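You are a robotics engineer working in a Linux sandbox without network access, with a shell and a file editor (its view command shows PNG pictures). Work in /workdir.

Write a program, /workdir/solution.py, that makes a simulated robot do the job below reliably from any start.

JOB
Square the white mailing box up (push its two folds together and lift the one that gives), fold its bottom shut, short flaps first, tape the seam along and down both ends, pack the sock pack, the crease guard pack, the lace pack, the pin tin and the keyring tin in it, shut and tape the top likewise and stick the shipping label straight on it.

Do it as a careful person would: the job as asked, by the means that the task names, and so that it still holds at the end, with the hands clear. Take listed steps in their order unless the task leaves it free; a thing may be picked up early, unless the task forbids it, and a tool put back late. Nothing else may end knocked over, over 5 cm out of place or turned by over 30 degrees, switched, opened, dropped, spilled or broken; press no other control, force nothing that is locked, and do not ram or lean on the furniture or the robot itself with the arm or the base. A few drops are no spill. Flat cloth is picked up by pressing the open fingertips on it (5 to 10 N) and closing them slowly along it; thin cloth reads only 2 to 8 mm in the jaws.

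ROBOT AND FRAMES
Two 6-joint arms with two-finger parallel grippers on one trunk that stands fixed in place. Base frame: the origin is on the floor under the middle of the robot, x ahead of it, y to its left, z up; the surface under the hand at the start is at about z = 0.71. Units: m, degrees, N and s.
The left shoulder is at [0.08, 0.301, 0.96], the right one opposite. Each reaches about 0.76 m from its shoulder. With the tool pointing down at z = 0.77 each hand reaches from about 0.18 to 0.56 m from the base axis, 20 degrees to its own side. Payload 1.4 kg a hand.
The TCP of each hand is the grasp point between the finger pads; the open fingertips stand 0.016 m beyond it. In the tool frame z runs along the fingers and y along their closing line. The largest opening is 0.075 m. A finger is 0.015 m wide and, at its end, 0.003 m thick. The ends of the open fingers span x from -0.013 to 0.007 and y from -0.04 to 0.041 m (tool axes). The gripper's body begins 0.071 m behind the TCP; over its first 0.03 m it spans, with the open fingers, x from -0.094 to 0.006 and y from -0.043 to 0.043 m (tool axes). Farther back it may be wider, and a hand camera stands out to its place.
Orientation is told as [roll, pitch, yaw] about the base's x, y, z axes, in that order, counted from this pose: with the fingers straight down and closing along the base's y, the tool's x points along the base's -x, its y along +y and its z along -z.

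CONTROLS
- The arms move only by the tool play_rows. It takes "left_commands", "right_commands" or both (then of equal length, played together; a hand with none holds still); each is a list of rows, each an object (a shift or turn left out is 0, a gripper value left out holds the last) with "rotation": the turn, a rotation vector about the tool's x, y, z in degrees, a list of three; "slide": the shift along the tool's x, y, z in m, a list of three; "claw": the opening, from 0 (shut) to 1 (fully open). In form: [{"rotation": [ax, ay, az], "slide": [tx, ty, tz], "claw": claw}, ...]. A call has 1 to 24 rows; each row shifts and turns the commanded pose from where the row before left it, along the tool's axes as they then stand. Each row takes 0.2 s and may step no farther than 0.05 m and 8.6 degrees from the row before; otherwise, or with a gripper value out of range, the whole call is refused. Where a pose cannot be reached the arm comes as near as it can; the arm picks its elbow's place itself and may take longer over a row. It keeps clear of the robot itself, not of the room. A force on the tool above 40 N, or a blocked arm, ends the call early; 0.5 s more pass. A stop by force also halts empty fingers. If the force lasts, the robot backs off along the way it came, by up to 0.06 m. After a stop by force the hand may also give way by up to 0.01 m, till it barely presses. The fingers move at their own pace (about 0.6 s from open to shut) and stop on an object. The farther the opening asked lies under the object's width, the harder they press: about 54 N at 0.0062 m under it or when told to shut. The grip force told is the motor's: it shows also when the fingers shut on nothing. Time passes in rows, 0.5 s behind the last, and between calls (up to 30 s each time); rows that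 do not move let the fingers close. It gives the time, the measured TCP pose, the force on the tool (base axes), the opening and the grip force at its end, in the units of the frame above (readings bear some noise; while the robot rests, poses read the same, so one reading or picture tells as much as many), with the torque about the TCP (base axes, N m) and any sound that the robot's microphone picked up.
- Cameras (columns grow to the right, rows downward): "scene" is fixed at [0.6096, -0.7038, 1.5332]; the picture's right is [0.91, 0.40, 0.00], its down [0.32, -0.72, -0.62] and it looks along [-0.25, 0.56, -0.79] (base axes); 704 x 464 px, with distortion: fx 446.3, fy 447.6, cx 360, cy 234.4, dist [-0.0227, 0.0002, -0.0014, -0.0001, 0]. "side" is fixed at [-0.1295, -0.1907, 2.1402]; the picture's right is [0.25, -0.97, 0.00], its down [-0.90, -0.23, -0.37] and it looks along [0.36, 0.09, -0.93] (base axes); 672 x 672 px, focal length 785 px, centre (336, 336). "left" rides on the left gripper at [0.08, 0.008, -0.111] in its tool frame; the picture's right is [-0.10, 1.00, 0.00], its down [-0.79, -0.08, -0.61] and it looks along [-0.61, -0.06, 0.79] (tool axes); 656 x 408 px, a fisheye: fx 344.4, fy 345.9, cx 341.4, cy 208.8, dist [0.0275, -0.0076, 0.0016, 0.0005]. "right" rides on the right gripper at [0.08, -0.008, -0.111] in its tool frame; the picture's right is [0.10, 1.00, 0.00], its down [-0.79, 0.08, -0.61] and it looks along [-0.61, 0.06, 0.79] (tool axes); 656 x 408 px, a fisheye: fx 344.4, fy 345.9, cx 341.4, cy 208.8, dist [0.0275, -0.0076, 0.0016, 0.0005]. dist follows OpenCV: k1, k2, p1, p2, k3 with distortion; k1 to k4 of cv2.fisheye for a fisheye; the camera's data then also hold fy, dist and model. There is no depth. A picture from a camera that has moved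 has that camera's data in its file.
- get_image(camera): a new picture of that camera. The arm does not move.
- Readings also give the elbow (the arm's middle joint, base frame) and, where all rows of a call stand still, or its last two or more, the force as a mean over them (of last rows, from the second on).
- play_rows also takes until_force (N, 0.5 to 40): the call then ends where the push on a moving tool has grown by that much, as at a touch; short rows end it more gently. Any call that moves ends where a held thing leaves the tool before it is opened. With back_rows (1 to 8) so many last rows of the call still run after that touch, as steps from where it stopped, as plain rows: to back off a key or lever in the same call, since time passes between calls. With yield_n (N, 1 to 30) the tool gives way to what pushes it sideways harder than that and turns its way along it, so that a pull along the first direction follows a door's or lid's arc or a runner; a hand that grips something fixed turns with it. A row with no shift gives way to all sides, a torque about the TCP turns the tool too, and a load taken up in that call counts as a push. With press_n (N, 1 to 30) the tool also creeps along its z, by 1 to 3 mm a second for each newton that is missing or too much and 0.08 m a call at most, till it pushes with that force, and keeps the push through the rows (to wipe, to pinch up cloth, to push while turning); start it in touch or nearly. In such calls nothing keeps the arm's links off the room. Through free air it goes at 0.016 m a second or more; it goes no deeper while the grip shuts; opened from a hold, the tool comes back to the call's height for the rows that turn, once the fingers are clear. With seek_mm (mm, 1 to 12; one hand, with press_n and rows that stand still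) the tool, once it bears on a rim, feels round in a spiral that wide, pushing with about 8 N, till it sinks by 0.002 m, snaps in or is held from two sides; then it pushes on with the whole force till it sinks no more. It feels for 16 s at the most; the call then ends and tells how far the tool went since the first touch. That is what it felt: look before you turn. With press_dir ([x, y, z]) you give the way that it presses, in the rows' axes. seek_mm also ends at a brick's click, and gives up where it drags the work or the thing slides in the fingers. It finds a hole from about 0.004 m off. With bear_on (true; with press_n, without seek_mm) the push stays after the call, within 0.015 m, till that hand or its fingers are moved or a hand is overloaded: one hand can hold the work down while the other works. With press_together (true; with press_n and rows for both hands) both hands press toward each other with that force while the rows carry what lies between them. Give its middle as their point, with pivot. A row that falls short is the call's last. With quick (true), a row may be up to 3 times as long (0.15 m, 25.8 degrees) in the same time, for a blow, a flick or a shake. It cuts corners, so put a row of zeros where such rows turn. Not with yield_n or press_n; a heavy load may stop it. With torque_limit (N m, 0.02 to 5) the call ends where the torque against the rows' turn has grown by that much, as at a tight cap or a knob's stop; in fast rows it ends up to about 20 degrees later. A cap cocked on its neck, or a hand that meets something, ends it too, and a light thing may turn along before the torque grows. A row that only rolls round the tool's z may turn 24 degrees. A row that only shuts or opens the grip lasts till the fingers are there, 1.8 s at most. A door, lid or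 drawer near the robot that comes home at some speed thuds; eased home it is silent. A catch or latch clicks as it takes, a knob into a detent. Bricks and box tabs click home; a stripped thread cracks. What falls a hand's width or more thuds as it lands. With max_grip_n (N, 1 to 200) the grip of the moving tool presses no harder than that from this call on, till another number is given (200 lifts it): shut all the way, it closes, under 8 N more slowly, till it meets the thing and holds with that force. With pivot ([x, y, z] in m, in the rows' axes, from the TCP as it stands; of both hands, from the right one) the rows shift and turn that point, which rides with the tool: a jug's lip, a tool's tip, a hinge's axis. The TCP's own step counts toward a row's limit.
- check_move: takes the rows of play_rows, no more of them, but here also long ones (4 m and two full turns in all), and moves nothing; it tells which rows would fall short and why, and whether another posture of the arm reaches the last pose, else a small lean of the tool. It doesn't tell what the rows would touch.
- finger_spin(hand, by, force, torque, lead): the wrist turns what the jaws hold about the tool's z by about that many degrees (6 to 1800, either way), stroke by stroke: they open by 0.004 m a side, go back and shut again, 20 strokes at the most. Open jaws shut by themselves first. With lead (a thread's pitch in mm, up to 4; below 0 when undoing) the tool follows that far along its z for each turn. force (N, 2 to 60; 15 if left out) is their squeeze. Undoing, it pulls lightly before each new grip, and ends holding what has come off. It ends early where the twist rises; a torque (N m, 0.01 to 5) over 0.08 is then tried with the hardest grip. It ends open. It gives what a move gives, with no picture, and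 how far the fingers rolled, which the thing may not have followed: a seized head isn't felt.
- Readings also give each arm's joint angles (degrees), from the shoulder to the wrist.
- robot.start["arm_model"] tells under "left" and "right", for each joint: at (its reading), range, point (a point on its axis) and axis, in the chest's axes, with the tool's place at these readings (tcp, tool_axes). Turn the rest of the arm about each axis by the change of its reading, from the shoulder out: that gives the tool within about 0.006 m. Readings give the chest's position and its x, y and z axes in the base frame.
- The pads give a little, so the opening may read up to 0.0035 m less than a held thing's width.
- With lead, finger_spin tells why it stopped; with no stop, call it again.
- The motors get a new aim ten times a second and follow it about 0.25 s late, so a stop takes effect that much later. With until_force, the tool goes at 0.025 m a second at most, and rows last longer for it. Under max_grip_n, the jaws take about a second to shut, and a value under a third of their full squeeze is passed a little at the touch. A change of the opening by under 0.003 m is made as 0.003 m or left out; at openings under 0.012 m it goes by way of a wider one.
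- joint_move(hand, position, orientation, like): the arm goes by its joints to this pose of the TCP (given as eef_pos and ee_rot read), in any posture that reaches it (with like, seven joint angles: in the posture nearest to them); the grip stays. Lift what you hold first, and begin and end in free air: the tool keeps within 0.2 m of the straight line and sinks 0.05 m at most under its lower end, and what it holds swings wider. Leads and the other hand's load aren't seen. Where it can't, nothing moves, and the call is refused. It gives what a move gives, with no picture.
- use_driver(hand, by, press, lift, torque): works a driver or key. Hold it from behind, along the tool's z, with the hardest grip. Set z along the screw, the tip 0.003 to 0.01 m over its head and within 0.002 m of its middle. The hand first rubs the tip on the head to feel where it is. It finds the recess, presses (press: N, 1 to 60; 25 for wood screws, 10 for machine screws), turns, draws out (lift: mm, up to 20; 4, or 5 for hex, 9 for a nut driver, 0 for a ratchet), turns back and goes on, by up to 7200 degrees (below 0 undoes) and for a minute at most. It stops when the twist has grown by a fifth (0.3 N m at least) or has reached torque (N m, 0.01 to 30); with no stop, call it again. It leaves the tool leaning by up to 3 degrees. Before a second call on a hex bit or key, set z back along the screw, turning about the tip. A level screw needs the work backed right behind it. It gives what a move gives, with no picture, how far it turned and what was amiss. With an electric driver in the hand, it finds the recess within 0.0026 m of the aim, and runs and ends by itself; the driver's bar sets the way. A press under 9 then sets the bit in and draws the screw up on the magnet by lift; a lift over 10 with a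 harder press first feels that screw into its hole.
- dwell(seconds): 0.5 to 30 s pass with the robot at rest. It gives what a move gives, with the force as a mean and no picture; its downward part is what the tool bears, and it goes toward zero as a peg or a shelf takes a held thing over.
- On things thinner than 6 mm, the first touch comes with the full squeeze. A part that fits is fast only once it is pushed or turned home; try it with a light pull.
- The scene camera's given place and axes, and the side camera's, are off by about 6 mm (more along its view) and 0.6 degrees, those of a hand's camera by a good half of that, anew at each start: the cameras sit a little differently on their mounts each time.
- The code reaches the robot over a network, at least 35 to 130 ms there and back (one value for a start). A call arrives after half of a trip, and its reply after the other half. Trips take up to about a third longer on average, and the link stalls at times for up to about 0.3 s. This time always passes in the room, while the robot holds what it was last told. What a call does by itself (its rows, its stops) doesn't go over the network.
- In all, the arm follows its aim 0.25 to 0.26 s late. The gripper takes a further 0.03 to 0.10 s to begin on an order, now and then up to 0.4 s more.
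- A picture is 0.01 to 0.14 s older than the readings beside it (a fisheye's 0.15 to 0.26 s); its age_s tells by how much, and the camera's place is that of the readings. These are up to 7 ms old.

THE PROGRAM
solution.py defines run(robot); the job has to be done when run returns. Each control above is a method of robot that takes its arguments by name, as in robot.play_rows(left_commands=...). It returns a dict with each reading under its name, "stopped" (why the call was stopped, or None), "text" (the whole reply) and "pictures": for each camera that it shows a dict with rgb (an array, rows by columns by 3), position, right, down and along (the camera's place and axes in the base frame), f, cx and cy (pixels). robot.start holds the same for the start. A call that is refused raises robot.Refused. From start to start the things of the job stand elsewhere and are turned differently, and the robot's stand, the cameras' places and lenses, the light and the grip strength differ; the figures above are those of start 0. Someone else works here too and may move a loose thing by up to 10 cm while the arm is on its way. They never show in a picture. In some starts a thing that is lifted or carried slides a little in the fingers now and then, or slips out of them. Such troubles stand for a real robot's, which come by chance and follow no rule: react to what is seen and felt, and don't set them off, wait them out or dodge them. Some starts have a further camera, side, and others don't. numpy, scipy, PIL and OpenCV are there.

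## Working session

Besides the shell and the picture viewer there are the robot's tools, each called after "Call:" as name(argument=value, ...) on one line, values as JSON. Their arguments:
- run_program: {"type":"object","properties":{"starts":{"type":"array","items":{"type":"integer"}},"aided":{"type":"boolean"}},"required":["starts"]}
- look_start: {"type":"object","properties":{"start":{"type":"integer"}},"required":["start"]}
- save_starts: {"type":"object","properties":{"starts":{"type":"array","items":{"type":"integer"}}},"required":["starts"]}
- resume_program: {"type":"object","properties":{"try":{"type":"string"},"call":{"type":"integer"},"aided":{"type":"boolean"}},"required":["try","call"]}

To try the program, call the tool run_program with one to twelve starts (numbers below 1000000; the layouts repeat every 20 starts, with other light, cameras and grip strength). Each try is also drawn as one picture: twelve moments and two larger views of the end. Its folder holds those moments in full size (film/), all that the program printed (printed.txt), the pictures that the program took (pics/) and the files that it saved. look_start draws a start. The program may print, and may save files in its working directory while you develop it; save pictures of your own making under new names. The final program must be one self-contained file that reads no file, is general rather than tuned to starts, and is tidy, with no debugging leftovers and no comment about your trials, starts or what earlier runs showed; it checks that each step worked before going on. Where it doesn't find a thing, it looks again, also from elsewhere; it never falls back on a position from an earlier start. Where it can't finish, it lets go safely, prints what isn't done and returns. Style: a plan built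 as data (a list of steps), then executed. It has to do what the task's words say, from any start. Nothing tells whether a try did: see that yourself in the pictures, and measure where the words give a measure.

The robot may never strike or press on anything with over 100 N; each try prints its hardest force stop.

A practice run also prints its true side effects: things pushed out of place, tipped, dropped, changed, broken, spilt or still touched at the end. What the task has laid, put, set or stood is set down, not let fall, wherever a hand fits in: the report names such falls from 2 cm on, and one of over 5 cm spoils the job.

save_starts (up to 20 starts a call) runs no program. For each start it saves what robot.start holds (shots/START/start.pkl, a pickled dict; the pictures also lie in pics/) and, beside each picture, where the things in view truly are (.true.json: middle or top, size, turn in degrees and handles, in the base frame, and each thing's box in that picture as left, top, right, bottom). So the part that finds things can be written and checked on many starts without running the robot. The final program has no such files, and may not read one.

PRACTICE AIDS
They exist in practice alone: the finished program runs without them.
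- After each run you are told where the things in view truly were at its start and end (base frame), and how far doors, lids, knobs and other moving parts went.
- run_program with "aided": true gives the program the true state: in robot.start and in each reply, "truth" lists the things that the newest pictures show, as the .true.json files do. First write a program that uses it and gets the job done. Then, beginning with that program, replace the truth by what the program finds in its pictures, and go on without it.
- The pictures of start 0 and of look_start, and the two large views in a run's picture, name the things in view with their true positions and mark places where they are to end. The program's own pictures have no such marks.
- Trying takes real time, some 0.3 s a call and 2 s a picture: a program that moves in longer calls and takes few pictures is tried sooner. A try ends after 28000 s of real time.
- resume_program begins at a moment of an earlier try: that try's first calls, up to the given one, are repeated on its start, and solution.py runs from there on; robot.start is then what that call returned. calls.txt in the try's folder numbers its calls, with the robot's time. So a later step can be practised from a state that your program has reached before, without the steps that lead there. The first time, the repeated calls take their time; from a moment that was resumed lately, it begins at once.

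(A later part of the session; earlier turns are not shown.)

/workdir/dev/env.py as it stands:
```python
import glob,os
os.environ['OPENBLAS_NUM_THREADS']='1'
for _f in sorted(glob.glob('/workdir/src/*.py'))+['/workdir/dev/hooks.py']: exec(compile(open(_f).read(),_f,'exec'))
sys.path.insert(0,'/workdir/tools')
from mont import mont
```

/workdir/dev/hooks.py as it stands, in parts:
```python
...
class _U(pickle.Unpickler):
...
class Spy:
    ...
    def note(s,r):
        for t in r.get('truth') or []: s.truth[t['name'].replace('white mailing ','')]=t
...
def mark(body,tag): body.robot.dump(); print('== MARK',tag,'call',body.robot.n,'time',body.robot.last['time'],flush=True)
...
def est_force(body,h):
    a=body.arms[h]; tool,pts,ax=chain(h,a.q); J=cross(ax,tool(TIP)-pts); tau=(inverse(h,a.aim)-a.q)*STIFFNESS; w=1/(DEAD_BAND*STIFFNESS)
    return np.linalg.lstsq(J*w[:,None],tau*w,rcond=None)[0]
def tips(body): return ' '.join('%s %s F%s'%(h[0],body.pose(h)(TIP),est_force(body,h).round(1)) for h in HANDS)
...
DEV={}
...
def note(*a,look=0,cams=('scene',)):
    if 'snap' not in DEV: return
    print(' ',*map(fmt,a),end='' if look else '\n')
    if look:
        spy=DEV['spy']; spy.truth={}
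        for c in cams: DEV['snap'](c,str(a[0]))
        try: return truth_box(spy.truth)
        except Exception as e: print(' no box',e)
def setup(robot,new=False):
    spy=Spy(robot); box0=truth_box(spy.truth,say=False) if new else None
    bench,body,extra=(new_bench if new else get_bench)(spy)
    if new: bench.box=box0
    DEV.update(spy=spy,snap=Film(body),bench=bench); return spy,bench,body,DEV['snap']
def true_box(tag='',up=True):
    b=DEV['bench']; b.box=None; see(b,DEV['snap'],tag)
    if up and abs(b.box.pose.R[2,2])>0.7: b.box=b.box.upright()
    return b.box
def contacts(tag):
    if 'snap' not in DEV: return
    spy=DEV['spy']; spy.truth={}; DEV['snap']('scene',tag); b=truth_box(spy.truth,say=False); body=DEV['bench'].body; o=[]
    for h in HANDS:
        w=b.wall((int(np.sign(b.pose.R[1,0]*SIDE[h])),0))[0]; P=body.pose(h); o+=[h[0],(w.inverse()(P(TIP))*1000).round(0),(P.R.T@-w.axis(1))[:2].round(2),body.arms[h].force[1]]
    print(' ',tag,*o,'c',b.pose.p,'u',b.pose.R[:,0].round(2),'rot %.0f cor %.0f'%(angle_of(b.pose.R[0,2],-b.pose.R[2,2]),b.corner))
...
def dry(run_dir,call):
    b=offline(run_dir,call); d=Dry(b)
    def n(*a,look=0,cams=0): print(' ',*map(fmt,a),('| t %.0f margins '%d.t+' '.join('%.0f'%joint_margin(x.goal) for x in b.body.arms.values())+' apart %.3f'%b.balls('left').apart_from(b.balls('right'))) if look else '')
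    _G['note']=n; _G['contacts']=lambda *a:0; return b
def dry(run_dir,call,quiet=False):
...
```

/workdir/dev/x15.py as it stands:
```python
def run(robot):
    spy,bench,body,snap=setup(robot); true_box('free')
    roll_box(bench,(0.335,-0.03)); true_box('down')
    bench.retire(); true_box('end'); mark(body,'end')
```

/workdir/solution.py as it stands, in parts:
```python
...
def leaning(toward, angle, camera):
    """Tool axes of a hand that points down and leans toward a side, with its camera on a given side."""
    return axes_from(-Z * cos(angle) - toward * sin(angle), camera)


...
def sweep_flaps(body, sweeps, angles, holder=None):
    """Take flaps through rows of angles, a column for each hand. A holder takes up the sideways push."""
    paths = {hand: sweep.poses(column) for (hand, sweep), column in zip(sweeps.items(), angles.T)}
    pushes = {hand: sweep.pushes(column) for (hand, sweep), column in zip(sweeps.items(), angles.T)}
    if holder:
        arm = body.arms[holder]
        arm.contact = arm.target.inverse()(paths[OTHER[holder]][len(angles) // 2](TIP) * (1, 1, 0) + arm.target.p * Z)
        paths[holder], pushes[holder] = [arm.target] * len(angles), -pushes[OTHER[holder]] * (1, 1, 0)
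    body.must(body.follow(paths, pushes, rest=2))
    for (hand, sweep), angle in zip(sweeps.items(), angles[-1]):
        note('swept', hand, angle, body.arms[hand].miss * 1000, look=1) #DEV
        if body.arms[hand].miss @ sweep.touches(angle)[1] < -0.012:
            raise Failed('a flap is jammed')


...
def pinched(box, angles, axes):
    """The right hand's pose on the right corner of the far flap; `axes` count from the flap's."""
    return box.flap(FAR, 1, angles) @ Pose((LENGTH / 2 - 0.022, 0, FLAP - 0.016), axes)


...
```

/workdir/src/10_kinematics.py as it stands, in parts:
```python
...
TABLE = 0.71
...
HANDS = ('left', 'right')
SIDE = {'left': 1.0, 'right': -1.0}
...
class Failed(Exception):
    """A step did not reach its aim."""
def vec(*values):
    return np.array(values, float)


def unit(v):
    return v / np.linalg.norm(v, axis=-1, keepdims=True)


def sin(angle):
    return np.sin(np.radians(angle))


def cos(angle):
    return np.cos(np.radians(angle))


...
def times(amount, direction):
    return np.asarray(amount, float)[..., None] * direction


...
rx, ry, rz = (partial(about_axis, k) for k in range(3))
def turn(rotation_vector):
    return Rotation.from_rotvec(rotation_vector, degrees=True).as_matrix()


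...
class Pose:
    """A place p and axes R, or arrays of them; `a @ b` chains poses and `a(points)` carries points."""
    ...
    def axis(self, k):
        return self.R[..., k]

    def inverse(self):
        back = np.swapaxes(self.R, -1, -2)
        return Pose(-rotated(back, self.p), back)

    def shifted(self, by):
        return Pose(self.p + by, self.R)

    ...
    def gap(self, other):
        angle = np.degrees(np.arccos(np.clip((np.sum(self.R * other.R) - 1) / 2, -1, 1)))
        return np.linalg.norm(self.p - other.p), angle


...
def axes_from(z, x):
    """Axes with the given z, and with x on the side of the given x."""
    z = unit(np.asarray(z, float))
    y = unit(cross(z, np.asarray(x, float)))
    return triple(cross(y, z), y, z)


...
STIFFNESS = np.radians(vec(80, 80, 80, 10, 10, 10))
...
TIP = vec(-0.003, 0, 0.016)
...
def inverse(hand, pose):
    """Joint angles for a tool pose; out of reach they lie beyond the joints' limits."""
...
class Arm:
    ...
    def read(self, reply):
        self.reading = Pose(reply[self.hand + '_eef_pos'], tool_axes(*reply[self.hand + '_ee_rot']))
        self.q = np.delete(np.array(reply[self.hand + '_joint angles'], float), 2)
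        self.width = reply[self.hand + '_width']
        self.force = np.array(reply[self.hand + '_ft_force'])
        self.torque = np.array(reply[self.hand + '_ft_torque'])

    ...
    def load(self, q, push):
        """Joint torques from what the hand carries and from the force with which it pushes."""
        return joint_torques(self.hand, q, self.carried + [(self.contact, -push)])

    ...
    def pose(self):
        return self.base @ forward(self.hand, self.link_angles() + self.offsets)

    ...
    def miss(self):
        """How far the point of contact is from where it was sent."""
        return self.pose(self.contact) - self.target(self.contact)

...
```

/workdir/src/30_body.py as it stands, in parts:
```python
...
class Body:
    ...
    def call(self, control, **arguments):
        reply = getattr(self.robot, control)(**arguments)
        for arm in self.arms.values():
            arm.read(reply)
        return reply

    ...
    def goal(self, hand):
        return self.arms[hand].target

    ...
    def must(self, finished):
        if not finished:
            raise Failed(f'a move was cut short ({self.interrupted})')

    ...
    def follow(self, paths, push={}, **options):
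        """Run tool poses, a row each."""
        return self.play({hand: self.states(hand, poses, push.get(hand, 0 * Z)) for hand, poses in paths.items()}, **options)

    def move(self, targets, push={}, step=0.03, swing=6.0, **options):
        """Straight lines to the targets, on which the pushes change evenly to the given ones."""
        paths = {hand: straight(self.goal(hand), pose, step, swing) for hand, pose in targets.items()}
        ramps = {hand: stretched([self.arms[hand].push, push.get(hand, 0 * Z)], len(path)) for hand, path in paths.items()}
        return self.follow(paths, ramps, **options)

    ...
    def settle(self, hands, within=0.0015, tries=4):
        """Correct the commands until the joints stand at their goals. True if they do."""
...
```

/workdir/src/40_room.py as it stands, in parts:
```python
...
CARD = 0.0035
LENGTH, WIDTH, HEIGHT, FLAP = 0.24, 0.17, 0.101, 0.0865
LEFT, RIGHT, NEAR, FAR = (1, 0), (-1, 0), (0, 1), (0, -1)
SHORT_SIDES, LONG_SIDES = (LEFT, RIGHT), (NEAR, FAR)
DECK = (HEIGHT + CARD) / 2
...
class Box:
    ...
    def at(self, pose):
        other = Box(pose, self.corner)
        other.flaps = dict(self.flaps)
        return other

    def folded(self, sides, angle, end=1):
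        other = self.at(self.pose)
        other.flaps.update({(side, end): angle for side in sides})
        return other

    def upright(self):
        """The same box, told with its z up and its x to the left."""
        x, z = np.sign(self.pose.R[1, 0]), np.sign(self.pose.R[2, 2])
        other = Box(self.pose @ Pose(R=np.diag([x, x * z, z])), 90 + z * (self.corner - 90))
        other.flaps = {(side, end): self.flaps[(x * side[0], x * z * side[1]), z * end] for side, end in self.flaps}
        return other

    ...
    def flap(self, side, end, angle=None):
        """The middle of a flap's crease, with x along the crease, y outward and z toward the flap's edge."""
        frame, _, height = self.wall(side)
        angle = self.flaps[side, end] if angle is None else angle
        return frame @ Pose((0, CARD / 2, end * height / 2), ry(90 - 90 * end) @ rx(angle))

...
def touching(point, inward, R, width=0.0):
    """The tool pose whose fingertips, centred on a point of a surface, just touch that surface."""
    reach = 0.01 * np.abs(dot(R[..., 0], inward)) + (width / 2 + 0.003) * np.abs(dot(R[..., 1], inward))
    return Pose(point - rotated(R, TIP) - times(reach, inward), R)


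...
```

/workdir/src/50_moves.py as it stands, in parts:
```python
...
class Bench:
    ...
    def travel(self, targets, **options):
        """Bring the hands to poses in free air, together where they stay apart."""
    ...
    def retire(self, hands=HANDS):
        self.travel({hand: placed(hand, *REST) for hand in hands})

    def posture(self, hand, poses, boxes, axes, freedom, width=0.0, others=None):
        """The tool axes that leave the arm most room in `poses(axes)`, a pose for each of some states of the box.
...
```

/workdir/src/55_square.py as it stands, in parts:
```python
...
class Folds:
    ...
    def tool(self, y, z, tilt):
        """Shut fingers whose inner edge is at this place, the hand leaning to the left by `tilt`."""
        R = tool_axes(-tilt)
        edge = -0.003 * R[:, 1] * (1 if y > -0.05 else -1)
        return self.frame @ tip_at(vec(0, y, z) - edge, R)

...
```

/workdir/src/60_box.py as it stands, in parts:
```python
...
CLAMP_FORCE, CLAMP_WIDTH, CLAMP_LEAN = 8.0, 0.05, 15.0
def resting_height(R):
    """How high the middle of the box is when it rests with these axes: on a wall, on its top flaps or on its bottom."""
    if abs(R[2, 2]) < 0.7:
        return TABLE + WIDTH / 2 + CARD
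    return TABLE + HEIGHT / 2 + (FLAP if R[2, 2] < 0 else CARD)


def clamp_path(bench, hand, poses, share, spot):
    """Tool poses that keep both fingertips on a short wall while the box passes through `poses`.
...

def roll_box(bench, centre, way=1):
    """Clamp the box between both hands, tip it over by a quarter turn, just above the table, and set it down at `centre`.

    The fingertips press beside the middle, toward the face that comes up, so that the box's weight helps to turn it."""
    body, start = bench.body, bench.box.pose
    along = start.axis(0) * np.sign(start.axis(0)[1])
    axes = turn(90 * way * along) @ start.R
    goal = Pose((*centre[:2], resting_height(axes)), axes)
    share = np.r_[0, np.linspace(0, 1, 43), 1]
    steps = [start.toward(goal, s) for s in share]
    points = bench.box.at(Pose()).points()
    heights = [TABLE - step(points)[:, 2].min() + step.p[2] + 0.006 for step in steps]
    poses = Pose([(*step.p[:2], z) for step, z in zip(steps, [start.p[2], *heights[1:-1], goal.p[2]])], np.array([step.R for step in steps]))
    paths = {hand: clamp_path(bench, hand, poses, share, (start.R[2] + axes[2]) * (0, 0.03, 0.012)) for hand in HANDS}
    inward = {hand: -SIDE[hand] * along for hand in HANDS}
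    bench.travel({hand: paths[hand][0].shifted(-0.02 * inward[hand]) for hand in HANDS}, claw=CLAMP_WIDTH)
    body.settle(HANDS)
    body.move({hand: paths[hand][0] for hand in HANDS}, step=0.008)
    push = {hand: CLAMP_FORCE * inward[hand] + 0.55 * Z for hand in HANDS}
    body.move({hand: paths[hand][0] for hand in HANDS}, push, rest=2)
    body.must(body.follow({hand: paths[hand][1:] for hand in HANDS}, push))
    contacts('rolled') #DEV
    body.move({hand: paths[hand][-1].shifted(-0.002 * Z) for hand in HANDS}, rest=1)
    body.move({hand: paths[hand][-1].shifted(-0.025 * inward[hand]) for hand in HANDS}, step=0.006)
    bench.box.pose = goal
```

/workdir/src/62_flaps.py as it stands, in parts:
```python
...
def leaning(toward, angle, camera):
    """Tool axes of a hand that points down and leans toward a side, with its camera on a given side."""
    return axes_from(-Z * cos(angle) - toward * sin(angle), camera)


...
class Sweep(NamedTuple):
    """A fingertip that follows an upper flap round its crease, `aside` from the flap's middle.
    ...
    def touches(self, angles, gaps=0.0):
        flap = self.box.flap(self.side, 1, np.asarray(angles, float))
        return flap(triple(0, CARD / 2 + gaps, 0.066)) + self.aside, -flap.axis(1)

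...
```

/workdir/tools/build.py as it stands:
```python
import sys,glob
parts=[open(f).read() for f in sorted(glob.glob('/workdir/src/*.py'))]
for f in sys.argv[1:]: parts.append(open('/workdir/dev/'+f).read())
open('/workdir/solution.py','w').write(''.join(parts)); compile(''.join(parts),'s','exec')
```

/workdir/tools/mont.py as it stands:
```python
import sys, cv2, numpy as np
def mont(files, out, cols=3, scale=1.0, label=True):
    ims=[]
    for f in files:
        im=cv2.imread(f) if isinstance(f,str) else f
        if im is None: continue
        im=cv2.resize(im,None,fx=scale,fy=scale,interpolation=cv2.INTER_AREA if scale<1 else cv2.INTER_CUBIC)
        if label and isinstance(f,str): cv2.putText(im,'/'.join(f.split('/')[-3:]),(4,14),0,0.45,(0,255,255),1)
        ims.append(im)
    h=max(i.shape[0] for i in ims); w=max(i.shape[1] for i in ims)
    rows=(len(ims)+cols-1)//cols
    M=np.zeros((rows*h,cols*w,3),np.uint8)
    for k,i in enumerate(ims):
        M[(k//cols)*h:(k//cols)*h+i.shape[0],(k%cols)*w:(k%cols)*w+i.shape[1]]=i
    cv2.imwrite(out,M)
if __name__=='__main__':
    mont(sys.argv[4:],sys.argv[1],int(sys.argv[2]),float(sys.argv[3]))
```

```bash
cd /workdir && cat > dev/c2.py <<'EOF'
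exec(open('/workdir/dev/env.py').read())
import io
f=sorted(glob.glob('/workdir/state/*.log'))[-1]
with open(f,'rb') as h:
    while True:
        try: p,t,n,b=pickle.load(h)
        except Exception: break
        body,extra=_U(io.BytesIO(b)).load()
        if n>=122:
            for k,a in body.arms.items():
                if k=='left' and n<134: continue
                tau=(inverse(k,a.aim)-a.q)*STIFFNESS
                print(n,t,k[0],'q',a.q.round(0),'dq',(a.q-a.goal).round(1),'tau',tau.round(2),'F',a.force,'T',a.torque,'push',a.push.round(1))
EOF
python3 dev/c2.py; grep -n "push\|FLAP_FORCE\|force" dev/x15.py | head
```

```text
122 219.2 r q [  3.  18. 106.  40.  15. -74.] dq [-0.2  0.1 -0.1  1.1 -0.4 -0.9] tau [ 0.61 -1.92  1.21 -0.33  0.15  0.25] F [ 3.6 -2.4 -0.5] T [ 0.03 -0.01  0.03] push [0. 0. 0.]
124 221.7 r q [  3.  18. 106.  39.  15. -73.] dq [ -0.5  19.8 -29.2  43.4 -10.4 -36.2] tau [  1.02 -28.97  42.13  -7.6    1.99   6.43] F [ 3.4 -1.7  0.3] T [0.02 0.   0.1 ] push [-0. -0. -1.]
125 222.7 r q [  3.  -2. 135.  -5.  25. -37.] dq [-0.2 -0.1  0.1 -0.2 -0.3  0.2] tau [ 0.6  -1.18  1.22  0.01  0.22  0.07] F [ 2.3 -2.2  0.8] T [0.14 0.01 0.08] push [-0. -0. -1.]
127 226.4 r q [  3.  -2. 135.  -5.  25. -37.] dq [-0.2 -0.1  0.1 -0.2 -0.3  0.2] tau [ 0.6  -1.18  1.22  0.01  0.22  0.07] F [ 2.6 -1.2  0.5] T [ 0.1  -0.01  0.05] push [-0. -0. -1.]
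128 228.1 r q [  3.  -2. 135.  -5.  25. -37.] dq [-0.2 -0.1  0.1 -0.3 -0.2  0.2] tau [ 0.6  -1.18  1.22  0.03  0.21  0.07] F [ 3.1 -0.5  0.6] T [0.16 0.03 0.04] push [-0. -0. -1.]
130 232.1 r q [  3.  -2. 135.  -5.  25. -37.] dq [-14.6  11.4 -35.2  48.  -23.   25. ] tau [ 20.74 -14.22  51.12  -7.96   4.15  -4.38] F [ 2.  -1.9  1.2] T [ 0.17 -0.02  0.03] push [-0.  -0.  -2.5]
132 233.2 r q [ 18. -12. 170. -54.  48. -62.] dq [-0.1  0.9 -0.1 -1.3 -0.1  0.1] tau [ 0.5   0.44  2.11  0.64  0.15 -0.03] F [ 0.2 -1.2  5.8] T [-0.27  0.33 -0.08] push [-0.  -0.  -2.5]
132 233.2 r q [ 18. -12. 170. -54.  48. -62.] dq [-0.1  0.9  0.  -1.4 -0.1  0.1] tau [ 0.5   0.44  1.97  0.66  0.15 -0.03] F [-0.5 -0.9  5.6] T [-0.04  0.24  0.05] push [-0.  -0.  -2.5]
133 240.1 r q [ 18. -12. 170. -54.  48. -62.] dq [-0.1  0.9  0.  -1.4 -0.1  0.1] tau [ 0.5   0.44  1.97  0.66  0.15 -0.03] F [-0.5 -0.9  5.6] T [-0.04  0.24  0.05] push [-0.  -0.  -2.5]
134 240.9 l q [ 46.  -2.  94.  70.  80. -56.] dq [ 1.1 -4.4  0.1  0.   0.1  3.8] tau [-1.37  6.6   0.5   0.19 -0.13 -0.66] F [-0.1 -0.2  0.5] T [ 0.   -0.09  0.06] push [0. 0. 0.]
134 240.9 r q [ 18. -12. 170. -54.  48. -62.] dq [-0.   1.   0.  -1.5 -0.1  0. ] tau [ 0.36  0.31  1.97  0.68  0.15 -0.01] F [ 0.4 -0.1  5.6] T [-0.08  0.2  -0.02] push [-0.  -0.  -2.5]
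135 242.2 l q [ 46.   1.  94.  71.  80. -59.] dq [-0.6 -1.9 -6.1  8.2 -0.3  0. ] tau [ 1.66  3.19  9.05 -1.48  0.06  0.19] F [-1.  -0.8  1.5] T [0.01 0.03 0.05] push [0. 0. 0.]
135 242.2 r q [ 18. -12. 170. -54.  48. -62.] dq [-0.   1.   0.  -1.5 -0.1 -0.1] tau [0.36 0.31 1.97 0.68 0.15 0.  ] F [ 0.  -1.1  4.7] T [-0.13  0.2  -0.07] push [-0.  -0.  -2.5]
136 245.6 l q [ 46.   2. 100.  63.  80. -59.] dq [  5.8 -18.   16.5  -3.8   2.6   5.7] tau [ -8.28  26.44 -24.68   0.46  -0.43  -1.07] F [0.  0.3 1.3] T [ 0.02 -0.03 -0.03] push [ 1.8 -0.6 -2.3]
136 245.6 r q [ 18. -12. 170. -54.  48. -62.] dq [-0.2  1.1  0.  -1.3  0.4 -0.2] tau [ 1.33 -0.69  1.38  0.22 -0.83 -0.04] F [0.5 0.1 2.9] T [-0.02  0.16  0.02] push [-1.8  0.6  0. ]
```

```bash
cd /workdir
cat > dev/x19.py <<'EOF'
def go(bench):
    body,box=bench.body,bench.box; along,toward=box.pose.axis(0),box.pose.axis(1); sw={}
    def poses(side,R): return Sweep(box,side,0*Z,R).poses(np.array([0,30,60.]))
    sw['left']=Sweep(box,NEAR,0*Z,leaning(unit(along+1.2*toward),38,along))
    sw['right']=Sweep(box,FAR,0*Z,leaning(unit(-along-0.2*toward),30,-along))
    bench.travel({h:s.poses(0.,0.02) for h,s in sw.items()},claw=0); body.settle(HANDS)
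    body.move({h:s.poses(0.) for h,s in sw.items()},step=0.008)
    def step(a,f,rest=3):
        body.must(body.move({h:s.poses(a) for h,s in sw.items()},{h:f*s.touches(a)[1] for h,s in sw.items()},step=0.006,rest=rest))
        o=[]
        for h,s in sw.items():
            n=s.touches(a)[1]; o+=[h[0],'lag %.0f'%(-1000*body.arms[h].miss@n),'F %.1f'%(est_force(body,h)@n) if 'snap' in DEV else '']
        note('a',a,f,*o,look=1)
    for a,f in ((5,2),(10,3),(15,4),(20,5),(25,6),(30,6),(40,6),(50,5),(60,4),(60,3),(50,1.5),(40,0.5),(30,0),(40,1),(50,2),(60,3),(70,3.5)): step(float(a),f)
def run(robot):
    spy,bench,body,snap=setup(robot); true_box('short'); go(bench)
EOF
cat > dev/t5.py <<'EOF'
exec(open('/workdir/dev/env.py').read()); exec(open('/workdir/dev/x19.py').read())
b=dry('runs/052_start40',108); b.box=b.box.folded(SHORT_SIDES,90); go(b)
EOF
python3 dev/t5.py; python3 tools/build.py hooks.py x19.py; sed -n 107,110p runs/052_start40/calls.txt
```

```text
  a 5 2 l lag 1  r lag 1  | t 12 jl 39 rooml -12 apart 26 jr 6 roomr 133
  a 10 3 l lag 1  r lag 1  | t 14 jl 55 rooml 8 jr 13 roomr 139 apart 81
  a 15 4 l lag 1  r lag 1  | t 15 jl 56 rooml 12 jr 14 roomr 136 apart 78
  a 20 5 l lag 1  r lag 1  | t 16 jl 56 rooml 15 jr 15 roomr 134 apart 74
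  a 25 6 l lag 1  r lag 1  | t 18 jl 57 rooml 19 jr 16 roomr 132 apart 70
  a 30 6 l lag 1  r lag 0  | t 19 jl 58 rooml 23 jr 18 roomr 131 apart 66
  a 40 6 l lag 1  r lag 0  | t 20 jl 58 rooml 27 jr 19 roomr 128 apart 61
  a 50 5 l lag 1  r lag 0  | t 22 jl 60 rooml 34 jr 22 roomr 126 apart 54
  a 60 4 l lag 1  r lag 0  | t 23 jl 59 rooml 37 jr 25 roomr 125 apart 47
  a 60 3 l lag 1  r lag 0  | t 25 jl 59 rooml 38 jr 27 roomr 125 apart 47
  a 50 1.5 l lag -1  r lag -0  | t 26 jl 59 rooml 35 jr 24 roomr 126 apart 52
  a 40 0.5 l lag -1  r lag -0  | t 28 jl 59 rooml 30 jr 21 roomr 127 apart 57
  a 30 0 l lag -1  r lag -1  | t 29 jl 57 rooml 23 jr 18 roomr 129 apart 65
  a 40 1 l lag 1  r lag 0  | t 31 jl 58 rooml 27 jr 20 roomr 128 apart 61
  a 50 2 l lag 1  r lag 0  | t 32 jl 60 rooml 34 jr 22 roomr 126 apart 54
  a 60 3 l lag 1  r lag 0  | t 34 jl 59 rooml 37 jr 25 roomr 125 apart 47
  a 70 3.5 l lag 1  r lag 0  | t 35 jl 58 rooml 39 jr 28 roomr 124 apart 36
107 203.1 s play_rows
108 204.0 s play_rows
109 204.1 s get_image
110 204.2 s get_image
```

```bash
cd /workdir && sed -i 's/along+1.2\*toward),38/along+0.7*toward),34/' dev/x19.py && python3 dev/t5.py | sed -n '1p;$p'; python3 tools/build.py hooks.py x19.py
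```

```text
  a 5 2 l lag 1  r lag 1  | t 12 jl 31 rooml 11 apart 44 jr 6 roomr 105
  a 70 3.5 l lag 1  r lag 0  | t 34 jl 59 rooml 57 jr 28 roomr 124 apart 20
```

Call:
resume_program(try="052_start40", call=108, aided=true)

```text
start 40: the program ran to its end; ended at 252 s after 44 calls; force stops 0; side effects: prize carton back bottom is still touched; prize carton front bottom is still touched; picture: runs/053_start40/film.png
truly, at the start (base frame, m): white mailing box middle [0.335, 0.035, 0.712], turned -90.0 degrees; sock pack middle [0.445, 0.37, 0.735], turned -90.0 degrees; white mailing box inside top [0.29, 0.035, 0.798], turned -90.0 degrees; crease guard pack middle [0.35, 0.375, 0.733], turned -90.0 degrees; lace pack middle [0.26, 0.38, 0.729], turned -90.0 degrees; pin tin middle [0.405, 0.25, 0.729], turned -90.0 degrees; keyring tin middle [0.29, 0.255, 0.727], turned -90.0 degrees; shipping label middle [0.37, -0.512, 0.791], turned -90.0 degrees; white mailing box front bottom flap middle [0.241, 0.035, 0.712], turned to 0.0 degrees (shut 90.0, open 0.0); white mailing box left bottom flap middle [0.245, 0.07, 0.719], turned to 0.0 degrees (shut 90.0, open 0.0); white mailing box left wall middle [0.335, 0.07, 0.719], turned to 2.0 degrees (shut 90.0, open 0.0); white mailing box back bottom flap middle [0.241, -0.135, 0.722], turned to 0.0 degrees (shut 90.0, open 0.0); white mailing box back wall middle [0.335, -0.135, 0.722], turned to 178.0 degrees (shut 90.0, open 0.0); white mailing box right bottom flap middle [0.245, -0.17, 0.715], turned to -0.0 degrees (shut 90.0, open 0.0); white mailing box right wall middle [0.335, -0.17, 0.715], turned to 2.0 degrees (shut 90.0, open 0.0); white mailing box front top flap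 middle [0.429, 0.035, 0.712], turned to 0.0 degrees (shut 90.0, open 0.0)
truly, at the end (base frame, m): white mailing box middle [0.239, -0.023, 0.846], turned -97.0 degrees; sock pack middle [0.445, 0.37, 0.735], turned -90.0 degrees; white mailing box inside top [0.325, -0.033, 0.891], turned -97.0 degrees; crease guard pack middle [0.35, 0.375, 0.733], turned -90.0 degrees; lace pack middle [0.26, 0.38, 0.729], turned -90.0 degrees; pin tin middle [0.405, 0.25, 0.729], turned -90.0 degrees; keyring tin middle [0.29, 0.255, 0.727], turned -90.0 degrees; shipping label middle [0.37, -0.512, 0.791], turned -90.0 degrees; white mailing box back bottom flap middle [0.397, -0.038, 0.938], turned to 19.4 degrees (shut 90.0, open 0.0); white mailing box front bottom flap middle [0.279, -0.027, 0.911], turned to 71.0 degrees (shut 90.0, open 0.0); white mailing box left bottom flap middle [0.335, 0.047, 0.892], turned to 91.0 degrees (shut 90.0, open 0.0); white mailing box right bottom flap middle [0.315, -0.109, 0.893], turned to 90.4 degrees (shut 90.0, open 0.0); white mailing box back wall middle [0.412, -0.039, 0.846], turned to 89.0 degrees (shut 90.0, open 0.0); white mailing box left wall middle [0.339, 0.09, 0.846], turned to 91.0 degrees (shut 90.0, open 0.0); white mailing box right wall middle [0.311, -0.152, 0.846], turned to 91.0 degrees (shut 90.0, open 0.0); white mailing box front top flap middle [0.24, -0.023, 0.753], turned to 2.3 degrees (shut 90.0, open 0.0)
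truly, parts that move: white mailing box front bottom flap turns from 90 (shut) to 0 (open) degrees: 0 at the start, 0 to 71 on the way, 71 at the end; white mailing box left bottom flap turns from 90 (shut) to 0 (open) degrees: 0 at the start, 0 to 149.6 on the way, 91 at the end; white mailing box left wall turns from 90 (shut) to 0 (open) degrees: 2 at the start, 2 to 91.1 on the way, 91 at the end; white mailing box back bottom flap turns from 90 (shut) to 0 (open) degrees: 0 at the start, 0 to 22.3 on the way, 19.4 at the end; white mailing box back wall turns from 90 (shut) to 0 (open) degrees: 178 at the start, 88.9 to 178 on the way, 89 at the end; white mailing box right bottom flap turns from 90 (shut) to 0 (open) degrees: -0 at the start, -0 to 149.5 on the way, 90.4 at the end; white mailing box right wall turns from 90 (shut) to 0 (open) degrees: 2 at the start, 2 to 91.1 on the way, 91 at the end; white mailing box front top flap turns from 90 (shut) to 0 (open) degrees: 0 at the start, -0.2 to 2.4 on the way, 2.3 at the end
-1.] yaw 87.1 corner 89.5 fit mm 0.5/9 B:91,90,7,7 T:0,0,0,1
  a 15 4 l lag 4 F 5.6 r lag 2 F 4.4   box [ 0.338 -0.031  0.846] u [ 0.05  1.   -0.  ] w [ 0. -0. -1.] yaw 87.2 corner 89.5 fit mm 0.7/9 B:91,90,11,8 T:0,0,0,1
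  a 20 5 l lag 7 F 7.9 r lag 4 F 6.3   box [ 0.338 -0.031  0.846] u [0.05 1.   0.  ] w [-0.  0. -1.] yaw 87.2 corner 89.5 fit mm 0.7/9 B:91,90,14,12 T:0,0,0,1
  a 25 6 l lag 4 F 7.5 r lag 6 F 7.4   box [ 0.338 -0.031  0.846] u [ 0.05  1.   -0.  ] w [ 0. -0. -1.] yaw 87.2 corner 89.5 fit mm 0.7/9 B:91,90,22,14 T:0,0,0,1
  a 30 6 l lag 4 F 7.6 r lag 9 F 8.1   box [ 0.338 -0.031  0.846] u [0.05 1.   0.  ] w [ 0.  0. -1.] yaw 87.0 corner 89.5 fit mm 0.8/9 B:91,90,26,15 T:0,0,0,0
  a 40 6 l lag 4 F 7.9 r lag 13 F 8.7   box [ 0.337 -0.031  0.846] u [ 0.05  1.   -0.  ] w [-0. -0. -1.] yaw 87.2 corner 89.5 fit mm 0.7/9 B:91,90,37,21 T:0,0,1,0
  a 50 5 l lag 5 F 9.5 r lag 19 F 8.6   box [ 0.336 -0.031  0.846] u [ 0.05  1.   -0.  ] w [-0. -0. -1.] yaw 87.2 corner 89.5 fit mm 0.5/9 B:91,90,46,22 T:0,0,1,0
  a 60 4 l lag 5 F 10.0 r lag 22 F 8.2   box [ 0.335 -0.031  0.846] u [ 0.05  1.   -0.  ] w [-0. -0. -1.] yaw 87.2 corner 89.5 fit mm 0.7/9 B:91,90,57,22 T:0,0,2,0
  a 60 3 l lag 5 F 8.6 r lag 21 F 6.6   box [ 0.335 -0.031  0.846] u [ 0.05  1.   -0.  ] w [ 0. -0. -1.] yaw 87.2 corner 89.5 fit mm 0.6/9 B:91,90,58,22 T:0,0,2,0
  a 50 1.5 l lag 5 F -3.3 r lag 13 F 1.9   box [ 0.328 -0.031  0.846] u [0.09 1.   0.  ] w [ 0. -0. -1.] yaw 84.9 corner 88.9 fit mm 0.6/9 B:91,90,51,17 T:0,0,0,-1
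  a 40 0.5 l lag 5 F -4.6 r lag 8 F 0.3   box [ 0.326 -0.031  0.846] u [ 0.12  0.99 -0.  ] w [ 0. -0. -1.] yaw 83.3 corner 88.9 fit mm 0.8/9 B:91,90,43,14 T:0,0,0,-1
  a 30 0 l lag 3 F -4.9 r lag 4 F -0.1   box [ 0.326 -0.031  0.846] u [ 0.11  0.99 -0.  ] w [-0. -0. -1.] yaw 83.7 corner 89.0 fit mm 0.5/9 B:91,90,36,12 T:0,0,1,0
  a 40 1 l lag 6 F 3.2 r lag 11 F 2.6   box [ 0.327 -0.031  0.846] u [ 0.11  0.99 -0.  ] w [ 0. -0. -1.] yaw 83.5 corner 89.0 fit mm 0.6/9 B:91,90,42,13 T:0,0,0,-0
  a 50 2 l lag 7 F 6.2 r lag 16 F 5.1   box [ 0.327 -0.031  0.846] u [0.11 0.99 0.  ] w [ 0.  0. -1.] yaw 83.5 corner 89.0 fit mm 0.6/9 B:91,90,50,16 T:0,0,0,-0
  a 60 3 l lag 6 F 9.3 r lag 18 F 5.8   box [ 0.327 -0.031  0.846] u [0.11 0.99 0.  ] w [ 0.  0. -1.] yaw 83.5 corner 89.0 fit mm 0.6/9 B:91,90,60,18 T:0,0,0,-0
  a 70 3.5 l lag 3 F 9.0 r lag 19 F 6.7   box [ 0.325 -0.031  0.846] u [ 0.11  0.99 -0.  ] w [-0. -0. -1.] yaw 83.4 corner 89.0 fit mm 0.6/9 B:91,90,71,19 T:0,0,2,0
```

```bash
cd /workdir
cat > src/62_flaps.py <<'EOF'


# ---------------------------------------------------------------- folding the flaps

FLAP_SET, OVER_BEND, TUCK = 0.61, 153.0, 50.0
SEAM_WIDTH, SEAM_FORCE = 0.046, 13.0


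def leaning(toward, angle, camera):
    """Tool axes of a hand that points down and leans toward a side, with its camera on a given side."""
    return axes_from(-Z * cos(angle) - unit(toward) * sin(angle), camera)


def between(first, last, step):
    return np.linspace(first, last, int(np.max(np.abs(np.subtract(last, first))) / step) + 2)


class Sweep(NamedTuple):
    """Shut fingertips that follow an upper flap round its crease, `aside` from the flap's middle."""
    box: Box
    side: tuple
    axes: np.ndarray
    aside: np.ndarray = 0 * Z

    def inward(self, angles):
        return -self.box.flap(self.side, 1, angles).axis(1)

    def poses(self, angles, gap=0.0):
        spot = self.box.flap(self.side, 1, angles)((0, CARD / 2 + gap, 0.068)) + self.aside
        return touching(spot, self.inward(angles), self.axes)

    def reached(self, tool):
        angles = np.arange(-90.0, 170.0)
        return angles[np.argmin(np.linalg.norm(self.poses(angles)(TIP) - tool(TIP), axis=-1))]


def sweep_flaps(body, sweeps, limits, force):
    """Push flaps, one for each hand, to their limits, evenly so that the light box stays where it is.

    A hand that lags gets more force and no farther aim, since its fingertips would slide down to the crease."""
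    aims = {hand: sweep.box.flaps[sweep.side, 1] for hand, sweep in sweeps.items()}
    starts, forces = dict(aims), dict.fromkeys(sweeps, force)
    body.move({hand: sweep.poses(aims[hand]) for hand, sweep in sweeps.items()}, step=0.008)
    for _ in range(36):
        reached = {hand: sweep.reached(body.pose(hand)) for hand, sweep in sweeps.items()}
        note('sweep', *aims.values(), '|', *reached.values(), '|', *forces.values()) #DEV
        behind = min((angle for hand, angle in reached.items() if angle < limits[hand] - 4), default=None)
        if behind is None:
            return
        paths, pushes = {}, {}
        for hand, sweep in sweeps.items():
            forces[hand] = np.clip(forces[hand] + np.clip((aims[hand] - reached[hand] - 2) / 5, -1, 1), force / 2, 2.2 * force)
            angles = np.linspace(aims[hand], np.clip(behind + (10 if behind < 55 else 22), aims[hand], limits[hand]), 4)[1:]
            paths[hand], aims[hand] = sweep.poses(angles), angles[-1]
            pushes[hand] = times(forces[hand] * np.clip((angles - starts[hand]) / 15, 0, 1), sweep.inward(angles))
        body.must(body.follow(paths, pushes))
    raise Failed('a flap is jammed')


def crease_flaps(bench, sweeps, limits, force):
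    """Fold two opposite flaps in, hold them until their creases take a set, and let them spring back."""
    body = bench.body
    bench.travel({hand: sweep.poses(bench.box.flaps[sweep.side, 1], 0.02) for hand, sweep in sweeps.items()}, claw=0)
    body.settle(HANDS, 0.003)
    sweep_flaps(body, sweeps, limits, force)
    note('creased', look=1) #DEV
    body.call('dwell', seconds=10)
    clear = {hand: FLAP_SET * limit - 10 for hand, limit in limits.items()}
    body.follow({hand: sweep.poses(between(limits[hand], clear[hand], 10), 0.004) for hand, sweep in sweeps.items()})
    body.move({hand: sweep.poses(clear[hand], 0.02) for hand, sweep in sweeps.items()})
    for hand, sweep in sweeps.items():
        bench.box = bench.box.folded([sweep.side], FLAP_SET * (limits[hand] - 3))


def fold_short_flaps(bench, left_limit=OVER_BEND):
    """Bent far enough into the box, a short flap comes back to lie flat."""
    outward = {hand: SIDE[hand] * bench.box.pose.axis(0) for hand in HANDS}
    sweeps = {hand: Sweep(bench.box, side, leaning(outward[hand], 30, outward[hand])) for hand, side in zip(HANDS, SHORT_SIDES)}
    crease_flaps(bench, sweeps, {'left': left_limit, 'right': OVER_BEND}, 3.5)


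def fold_long_flaps(bench):
    along, toward = bench.box.pose.axis(0), bench.box.pose.axis(1)
    sweeps = {'left': Sweep(bench.box, NEAR, leaning(along + 0.6 * toward, 36, along)),
              'right': Sweep(bench.box, FAR, leaning(-along - 0.25 * toward, 36, -along))}
    crease_flaps(bench, sweeps, dict.fromkeys(HANDS, 88.0), 6.0)


def pinched(box, angles, axes):
    """The right hand's pose on the right corner of the far flap; `axes` count from the flap's."""
    return box.flap(FAR, 1, angles) @ Pose((LENGTH / 2 - 0.022, 0, FLAP - 0.016), axes)


def tuck_far_flap(bench):
    """Turn the far flap over the left short one, which the left hand holds flat; from then on it keeps that flap down.

    A push with one hand would send the box away, so the right hand pinches the flap and turns it."""
    body, box = bench.body, bench.box
    angles, toward = np.linspace(0, TUCK, 4), box.pose.axis(1)
    boxes = [box.folded([FAR], angle) for angle in angles]
    axes = bench.posture('right', partial(pinched, box, angles), boxes, axes_from(vec(-sin(45), 0, -cos(45)), -Z), (35, 0, 0), 0.01)
    short, grip = Sweep(box, LEFT, leaning(toward, 10, toward), 0.04 * toward), pinched(box, 0.0, axes)
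    bench.travel({'right': grip @ Pose(-0.045 * Z), 'left': short.poses(box.flaps[LEFT, 1], 0.025)}, claw={'left': 0, 'right': 0.03})
    body.settle(['right'])
    body.move({'right': grip}, step=0.012)
    body.grip(['right'], 0)
    sweep_flaps(body, {'left': short}, {'left': 98.0}, 3.5)
    body.must(body.follow({'right': pinched(box, between(0, TUCK, 4), axes)}, {'right': -3 * Z}, rest=2))
    body.call('dwell', seconds=8)
    body.follow({'right': pinched(box, between(TUCK, FLAP_SET * TUCK, 5), axes)})
    body.grip(['right'], 0.02)
    body.move({'left': short.poses(90.0, 0.05), 'right': body.goal('right') @ Pose(-0.05 * Z)}, step=0.012)
    bench.box = box.folded([LEFT], 86.0).folded([FAR], FLAP_SET * TUCK)


def press_seam(bench, place):
    """With one finger on each long flap, the left hand presses both shut, `place` to the left of the middle."""
    body, box = bench.body, bench.box
    along = box.pose.axis(0)
    shut = touching(box.pose((place, 0, DECK)), -Z, leaning(along, 14, along))
    bench.travel({'left': shut.shifted(0.07 * Z)}, claw=0.066)
    body.settle(['left'])
    body.move({'left': shut.shifted(0.04 * Z)}, step=0.01)
    body.move({'left': shut.shifted(0.022 * Z)}, {'left': -SEAM_FORCE / 2 * Z}, step=0.005, claw=SEAM_WIDTH)
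    body.move({'left': shut}, {'left': -SEAM_FORCE * Z}, step=0.005, rest=2)
    bench.box = box.folded(LONG_SIDES, 90.0)
EOF
python3 - <<'EOF'
p='/workdir/src/60_box.py'; s=open(p).read()
a=s.index('def roll_box')
s=s[:a]+'''def carry_box(bench, goal, spot):
    """Clamp the box between both hands, at a spot of its short walls, and bring it to a pose, just above the table."""
    body, start = bench.body, bench.box.pose
    distance, angle = start.gap(goal)
    share = np.r_[0, np.linspace(0, 1, 4 * int(max(angle / 9, distance / 0.03, 1)) + 3), 1]
    steps = [start.toward(goal, s) for s in share]
    points = bench.box.at(Pose()).points()
    heights = [TABLE - step(points)[:, 2].min() + step.p[2] + 0.006 for step in steps]
    poses = Pose([(*step.p[:2], z) for step, z in zip(steps, [start.p[2], *heights[1:-1], goal.p[2]])], np.array([step.R for step in steps]))
    paths = {hand: clamp_path(bench, hand, poses, share, spot) for hand in HANDS}
    inward = {hand: -SIDE[hand] * np.sign(start.axis(0)[1]) * poses.axis(0) for hand in HANDS}
    push = {hand: CLAMP_FORCE * inward[hand] + 0.55 * Z for hand in HANDS}
    bench.travel({hand: paths[hand][0].shifted(-0.02 * inward[hand][0]) for hand in HANDS}, claw=CLAMP_WIDTH)
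    body.settle(HANDS)
    body.move({hand: paths[hand][0] for hand in HANDS}, step=0.008)
    body.move({hand: paths[hand][0] for hand in HANDS}, {hand: push[hand][0] for hand in HANDS}, rest=2)
    body.must(body.follow({hand: paths[hand][1:] for hand in HANDS}, {hand: push[hand][1:] for hand in HANDS}))
    contacts('carried') #DEV
    body.move({hand: paths[hand][-1].shifted(-0.002 * Z) for hand in HANDS}, rest=1)
    body.move({hand: paths[hand][-1].shifted(-0.025 * inward[hand][-1]) for hand in HANDS}, step=0.006)
    bench.box.pose = goal


def roll_box(bench, centre, way=1):
    """Tip the box over by a quarter turn. The fingertips press toward the face that comes up, so that its weight helps."""
    start = bench.box.pose
    axes = turn(90 * way * start.axis(0) * np.sign(start.axis(0)[1])) @ start.R
    carry_box(bench, Pose((*centre[:2], resting_height(axes)), axes), (start.R[2] + axes[2]) * (0, 0.03, 0.012))


def shift_box(bench, centre, direction):
    """Set the upright box down at a place, its length in a direction."""
    carry_box(bench, Pose((*centre[:2], bench.box.pose.p[2]), rz(direction)), 0.02 * Z)
'''
open(p,'w').write(s)
EOF
cat > dev/t4.py <<'EOF'
exec(open('/workdir/dev/env.py').read())
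for z in (0.846,0.762):
  for x,y,hd in ((0.34,-0.03,72),(0.31,-0.1,66),(0.41,0.05,73)):
    b=dry('runs/040_start40',95); b.box=b.box.upright(); b.box.pose=Pose((x,y,z),rz(90)); print(z,x,y)
    if z<0.8: b.box=b.box.folded(SHORT_SIDES+LONG_SIDES,90,-1)
    try:
        fold_short_flaps(b,153 if z>0.8 else 105); note('short',look=1)
        if z<0.8: tuck_far_flap(b); note('tuck',look=1)
        fold_long_flaps(b); note('long',look=1); shift_box(b,(x,y),hd); note('shift',look=1); press_seam(b,0.075); note('seam',look=1)
    except Failed as e: print('FAILED',e)
EOF
python3 dev/t4.py | grep -v sweep
```

```text
0.846 0.34 -0.03
  creased | t 18 jl 13 rooml 113 jr 12 roomr 124 apart 33
  short | t 31 jl 40 rooml 113 jr 37 roomr 127 apart 31
  creased | t 51 jl 41 rooml 14 apart 15 jr 1 roomr 110
  long | t 63 jl 54 rooml 47 jr 15 roomr 129 apart 13
  clamp left [ -3.802 -15.     -2.123 -14.303] 1.33 
  clamp right [10.805 15.     0.053 14.938] 1.118 
  shift | t 78 jl 5 rooml 32 jr -1 roomr 28 apart 85
  seam | t 91 jl 5 rooml 45 apart 194
0.846 0.31 -0.1
  creased | t 18 jl 13 rooml 82 jr 12 roomr 115 apart 33
  short | t 30 jl 43 rooml 81 jr 32 roomr 115 apart 31
  creased | t 50 jl 40 rooml -19 apart 12 jr 7 roomr 146
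  long | t 62 jl 53 rooml 11 jr 15 roomr 146 apart 12
  clamp left [-180.      12.833    8.      15.   ] 1.276 
  clamp right [135.542 -15.     -1.787  -5.743] 0.02651 
  shift | t 77 jl 1 rooml 20 jr 2 roomr -12 apart 81
  seam | t 87 jl 3 rooml 81 apart 189
0.846 0.41 0.05
  creased | t 18 jl 12 rooml 131 jr 13 roomr 121 apart 33
  short | t 31 jl 30 rooml 132 jr 32 roomr 121 apart 31
FAILED the right hand cannot reach where it has to go
0.762 0.34 -0.03
  creased | t 17 jl 15 rooml 110 jr 14 roomr 52 apart 32
  short | t 30 jl 52 rooml 113 jr 46 roomr 57 apart 44
  posture right [35.  0.  0.] 0.6112 
  tuck | t 57 jl 36 rooml 33 jr 18 roomr 91 apart -8
  creased | t 77 jl 39 rooml 13 apart 14 jr 30 roomr 111
  long | t 90 jl 49 rooml 46 jr 33 roomr 130 apart 13
  clamp left [-59.536 -15.      0.2   -15.   ] -0.8709 
  clamp right [29.803 15.    -0.918 15.   ] -0.05181 
FAILED the left hand cannot reach where it has to go
0.762 0.31 -0.1
  creased | t 18 jl 15 rooml 80 jr 13 roomr 39 apart 32
  short | t 30 jl 56 rooml 80 jr 34 roomr 40 apart 44
  posture right [35.  0.  0.] 0.4422 
  tuck | t 58 jl 30 rooml 24 jr 10 roomr 73 apart -11
  creased | t 79 jl 32 rooml -21 apart 6 jr 29 roomr 101
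  long | t 91 jl 61 rooml 13 jr 33 roomr 105 apart 12
  clamp left [-153.39    15.       7.502   15.   ] 0.2572 
  clamp right [178.685 -15.     -1.832 -11.338] -1.544 
FAILED the left hand cannot reach where it has to go
0.762 0.41 0.05
  creased | t 18 jl 14 rooml 93 jr 14 roomr 76 apart 32
  short | t 31 jl 41 rooml 96 jr 49 roomr 79 apart 43
  posture right [32.  0.  0.] 0.3221 
FAILED the right hand cannot reach where it has to go
```

```bash
cd /workdir && cat > dev/x17.py <<'EOF'
def run(robot):
    spy,bench,body,snap=setup(robot); true_box('short')
    fold_long_flaps(bench); true_box('long'); mark(body,'long')
    shift_box(bench,(0.35,-0.03),72); bench.retire(); true_box('shifted'); mark(body,'shifted')
    press_seam(bench,0.06); note('seam',tips(body),look=1,cams=('scene','side','left')); mark(body,'seam')
EOF
python3 tools/build.py hooks.py x17.py
```

```text
(no output)
```

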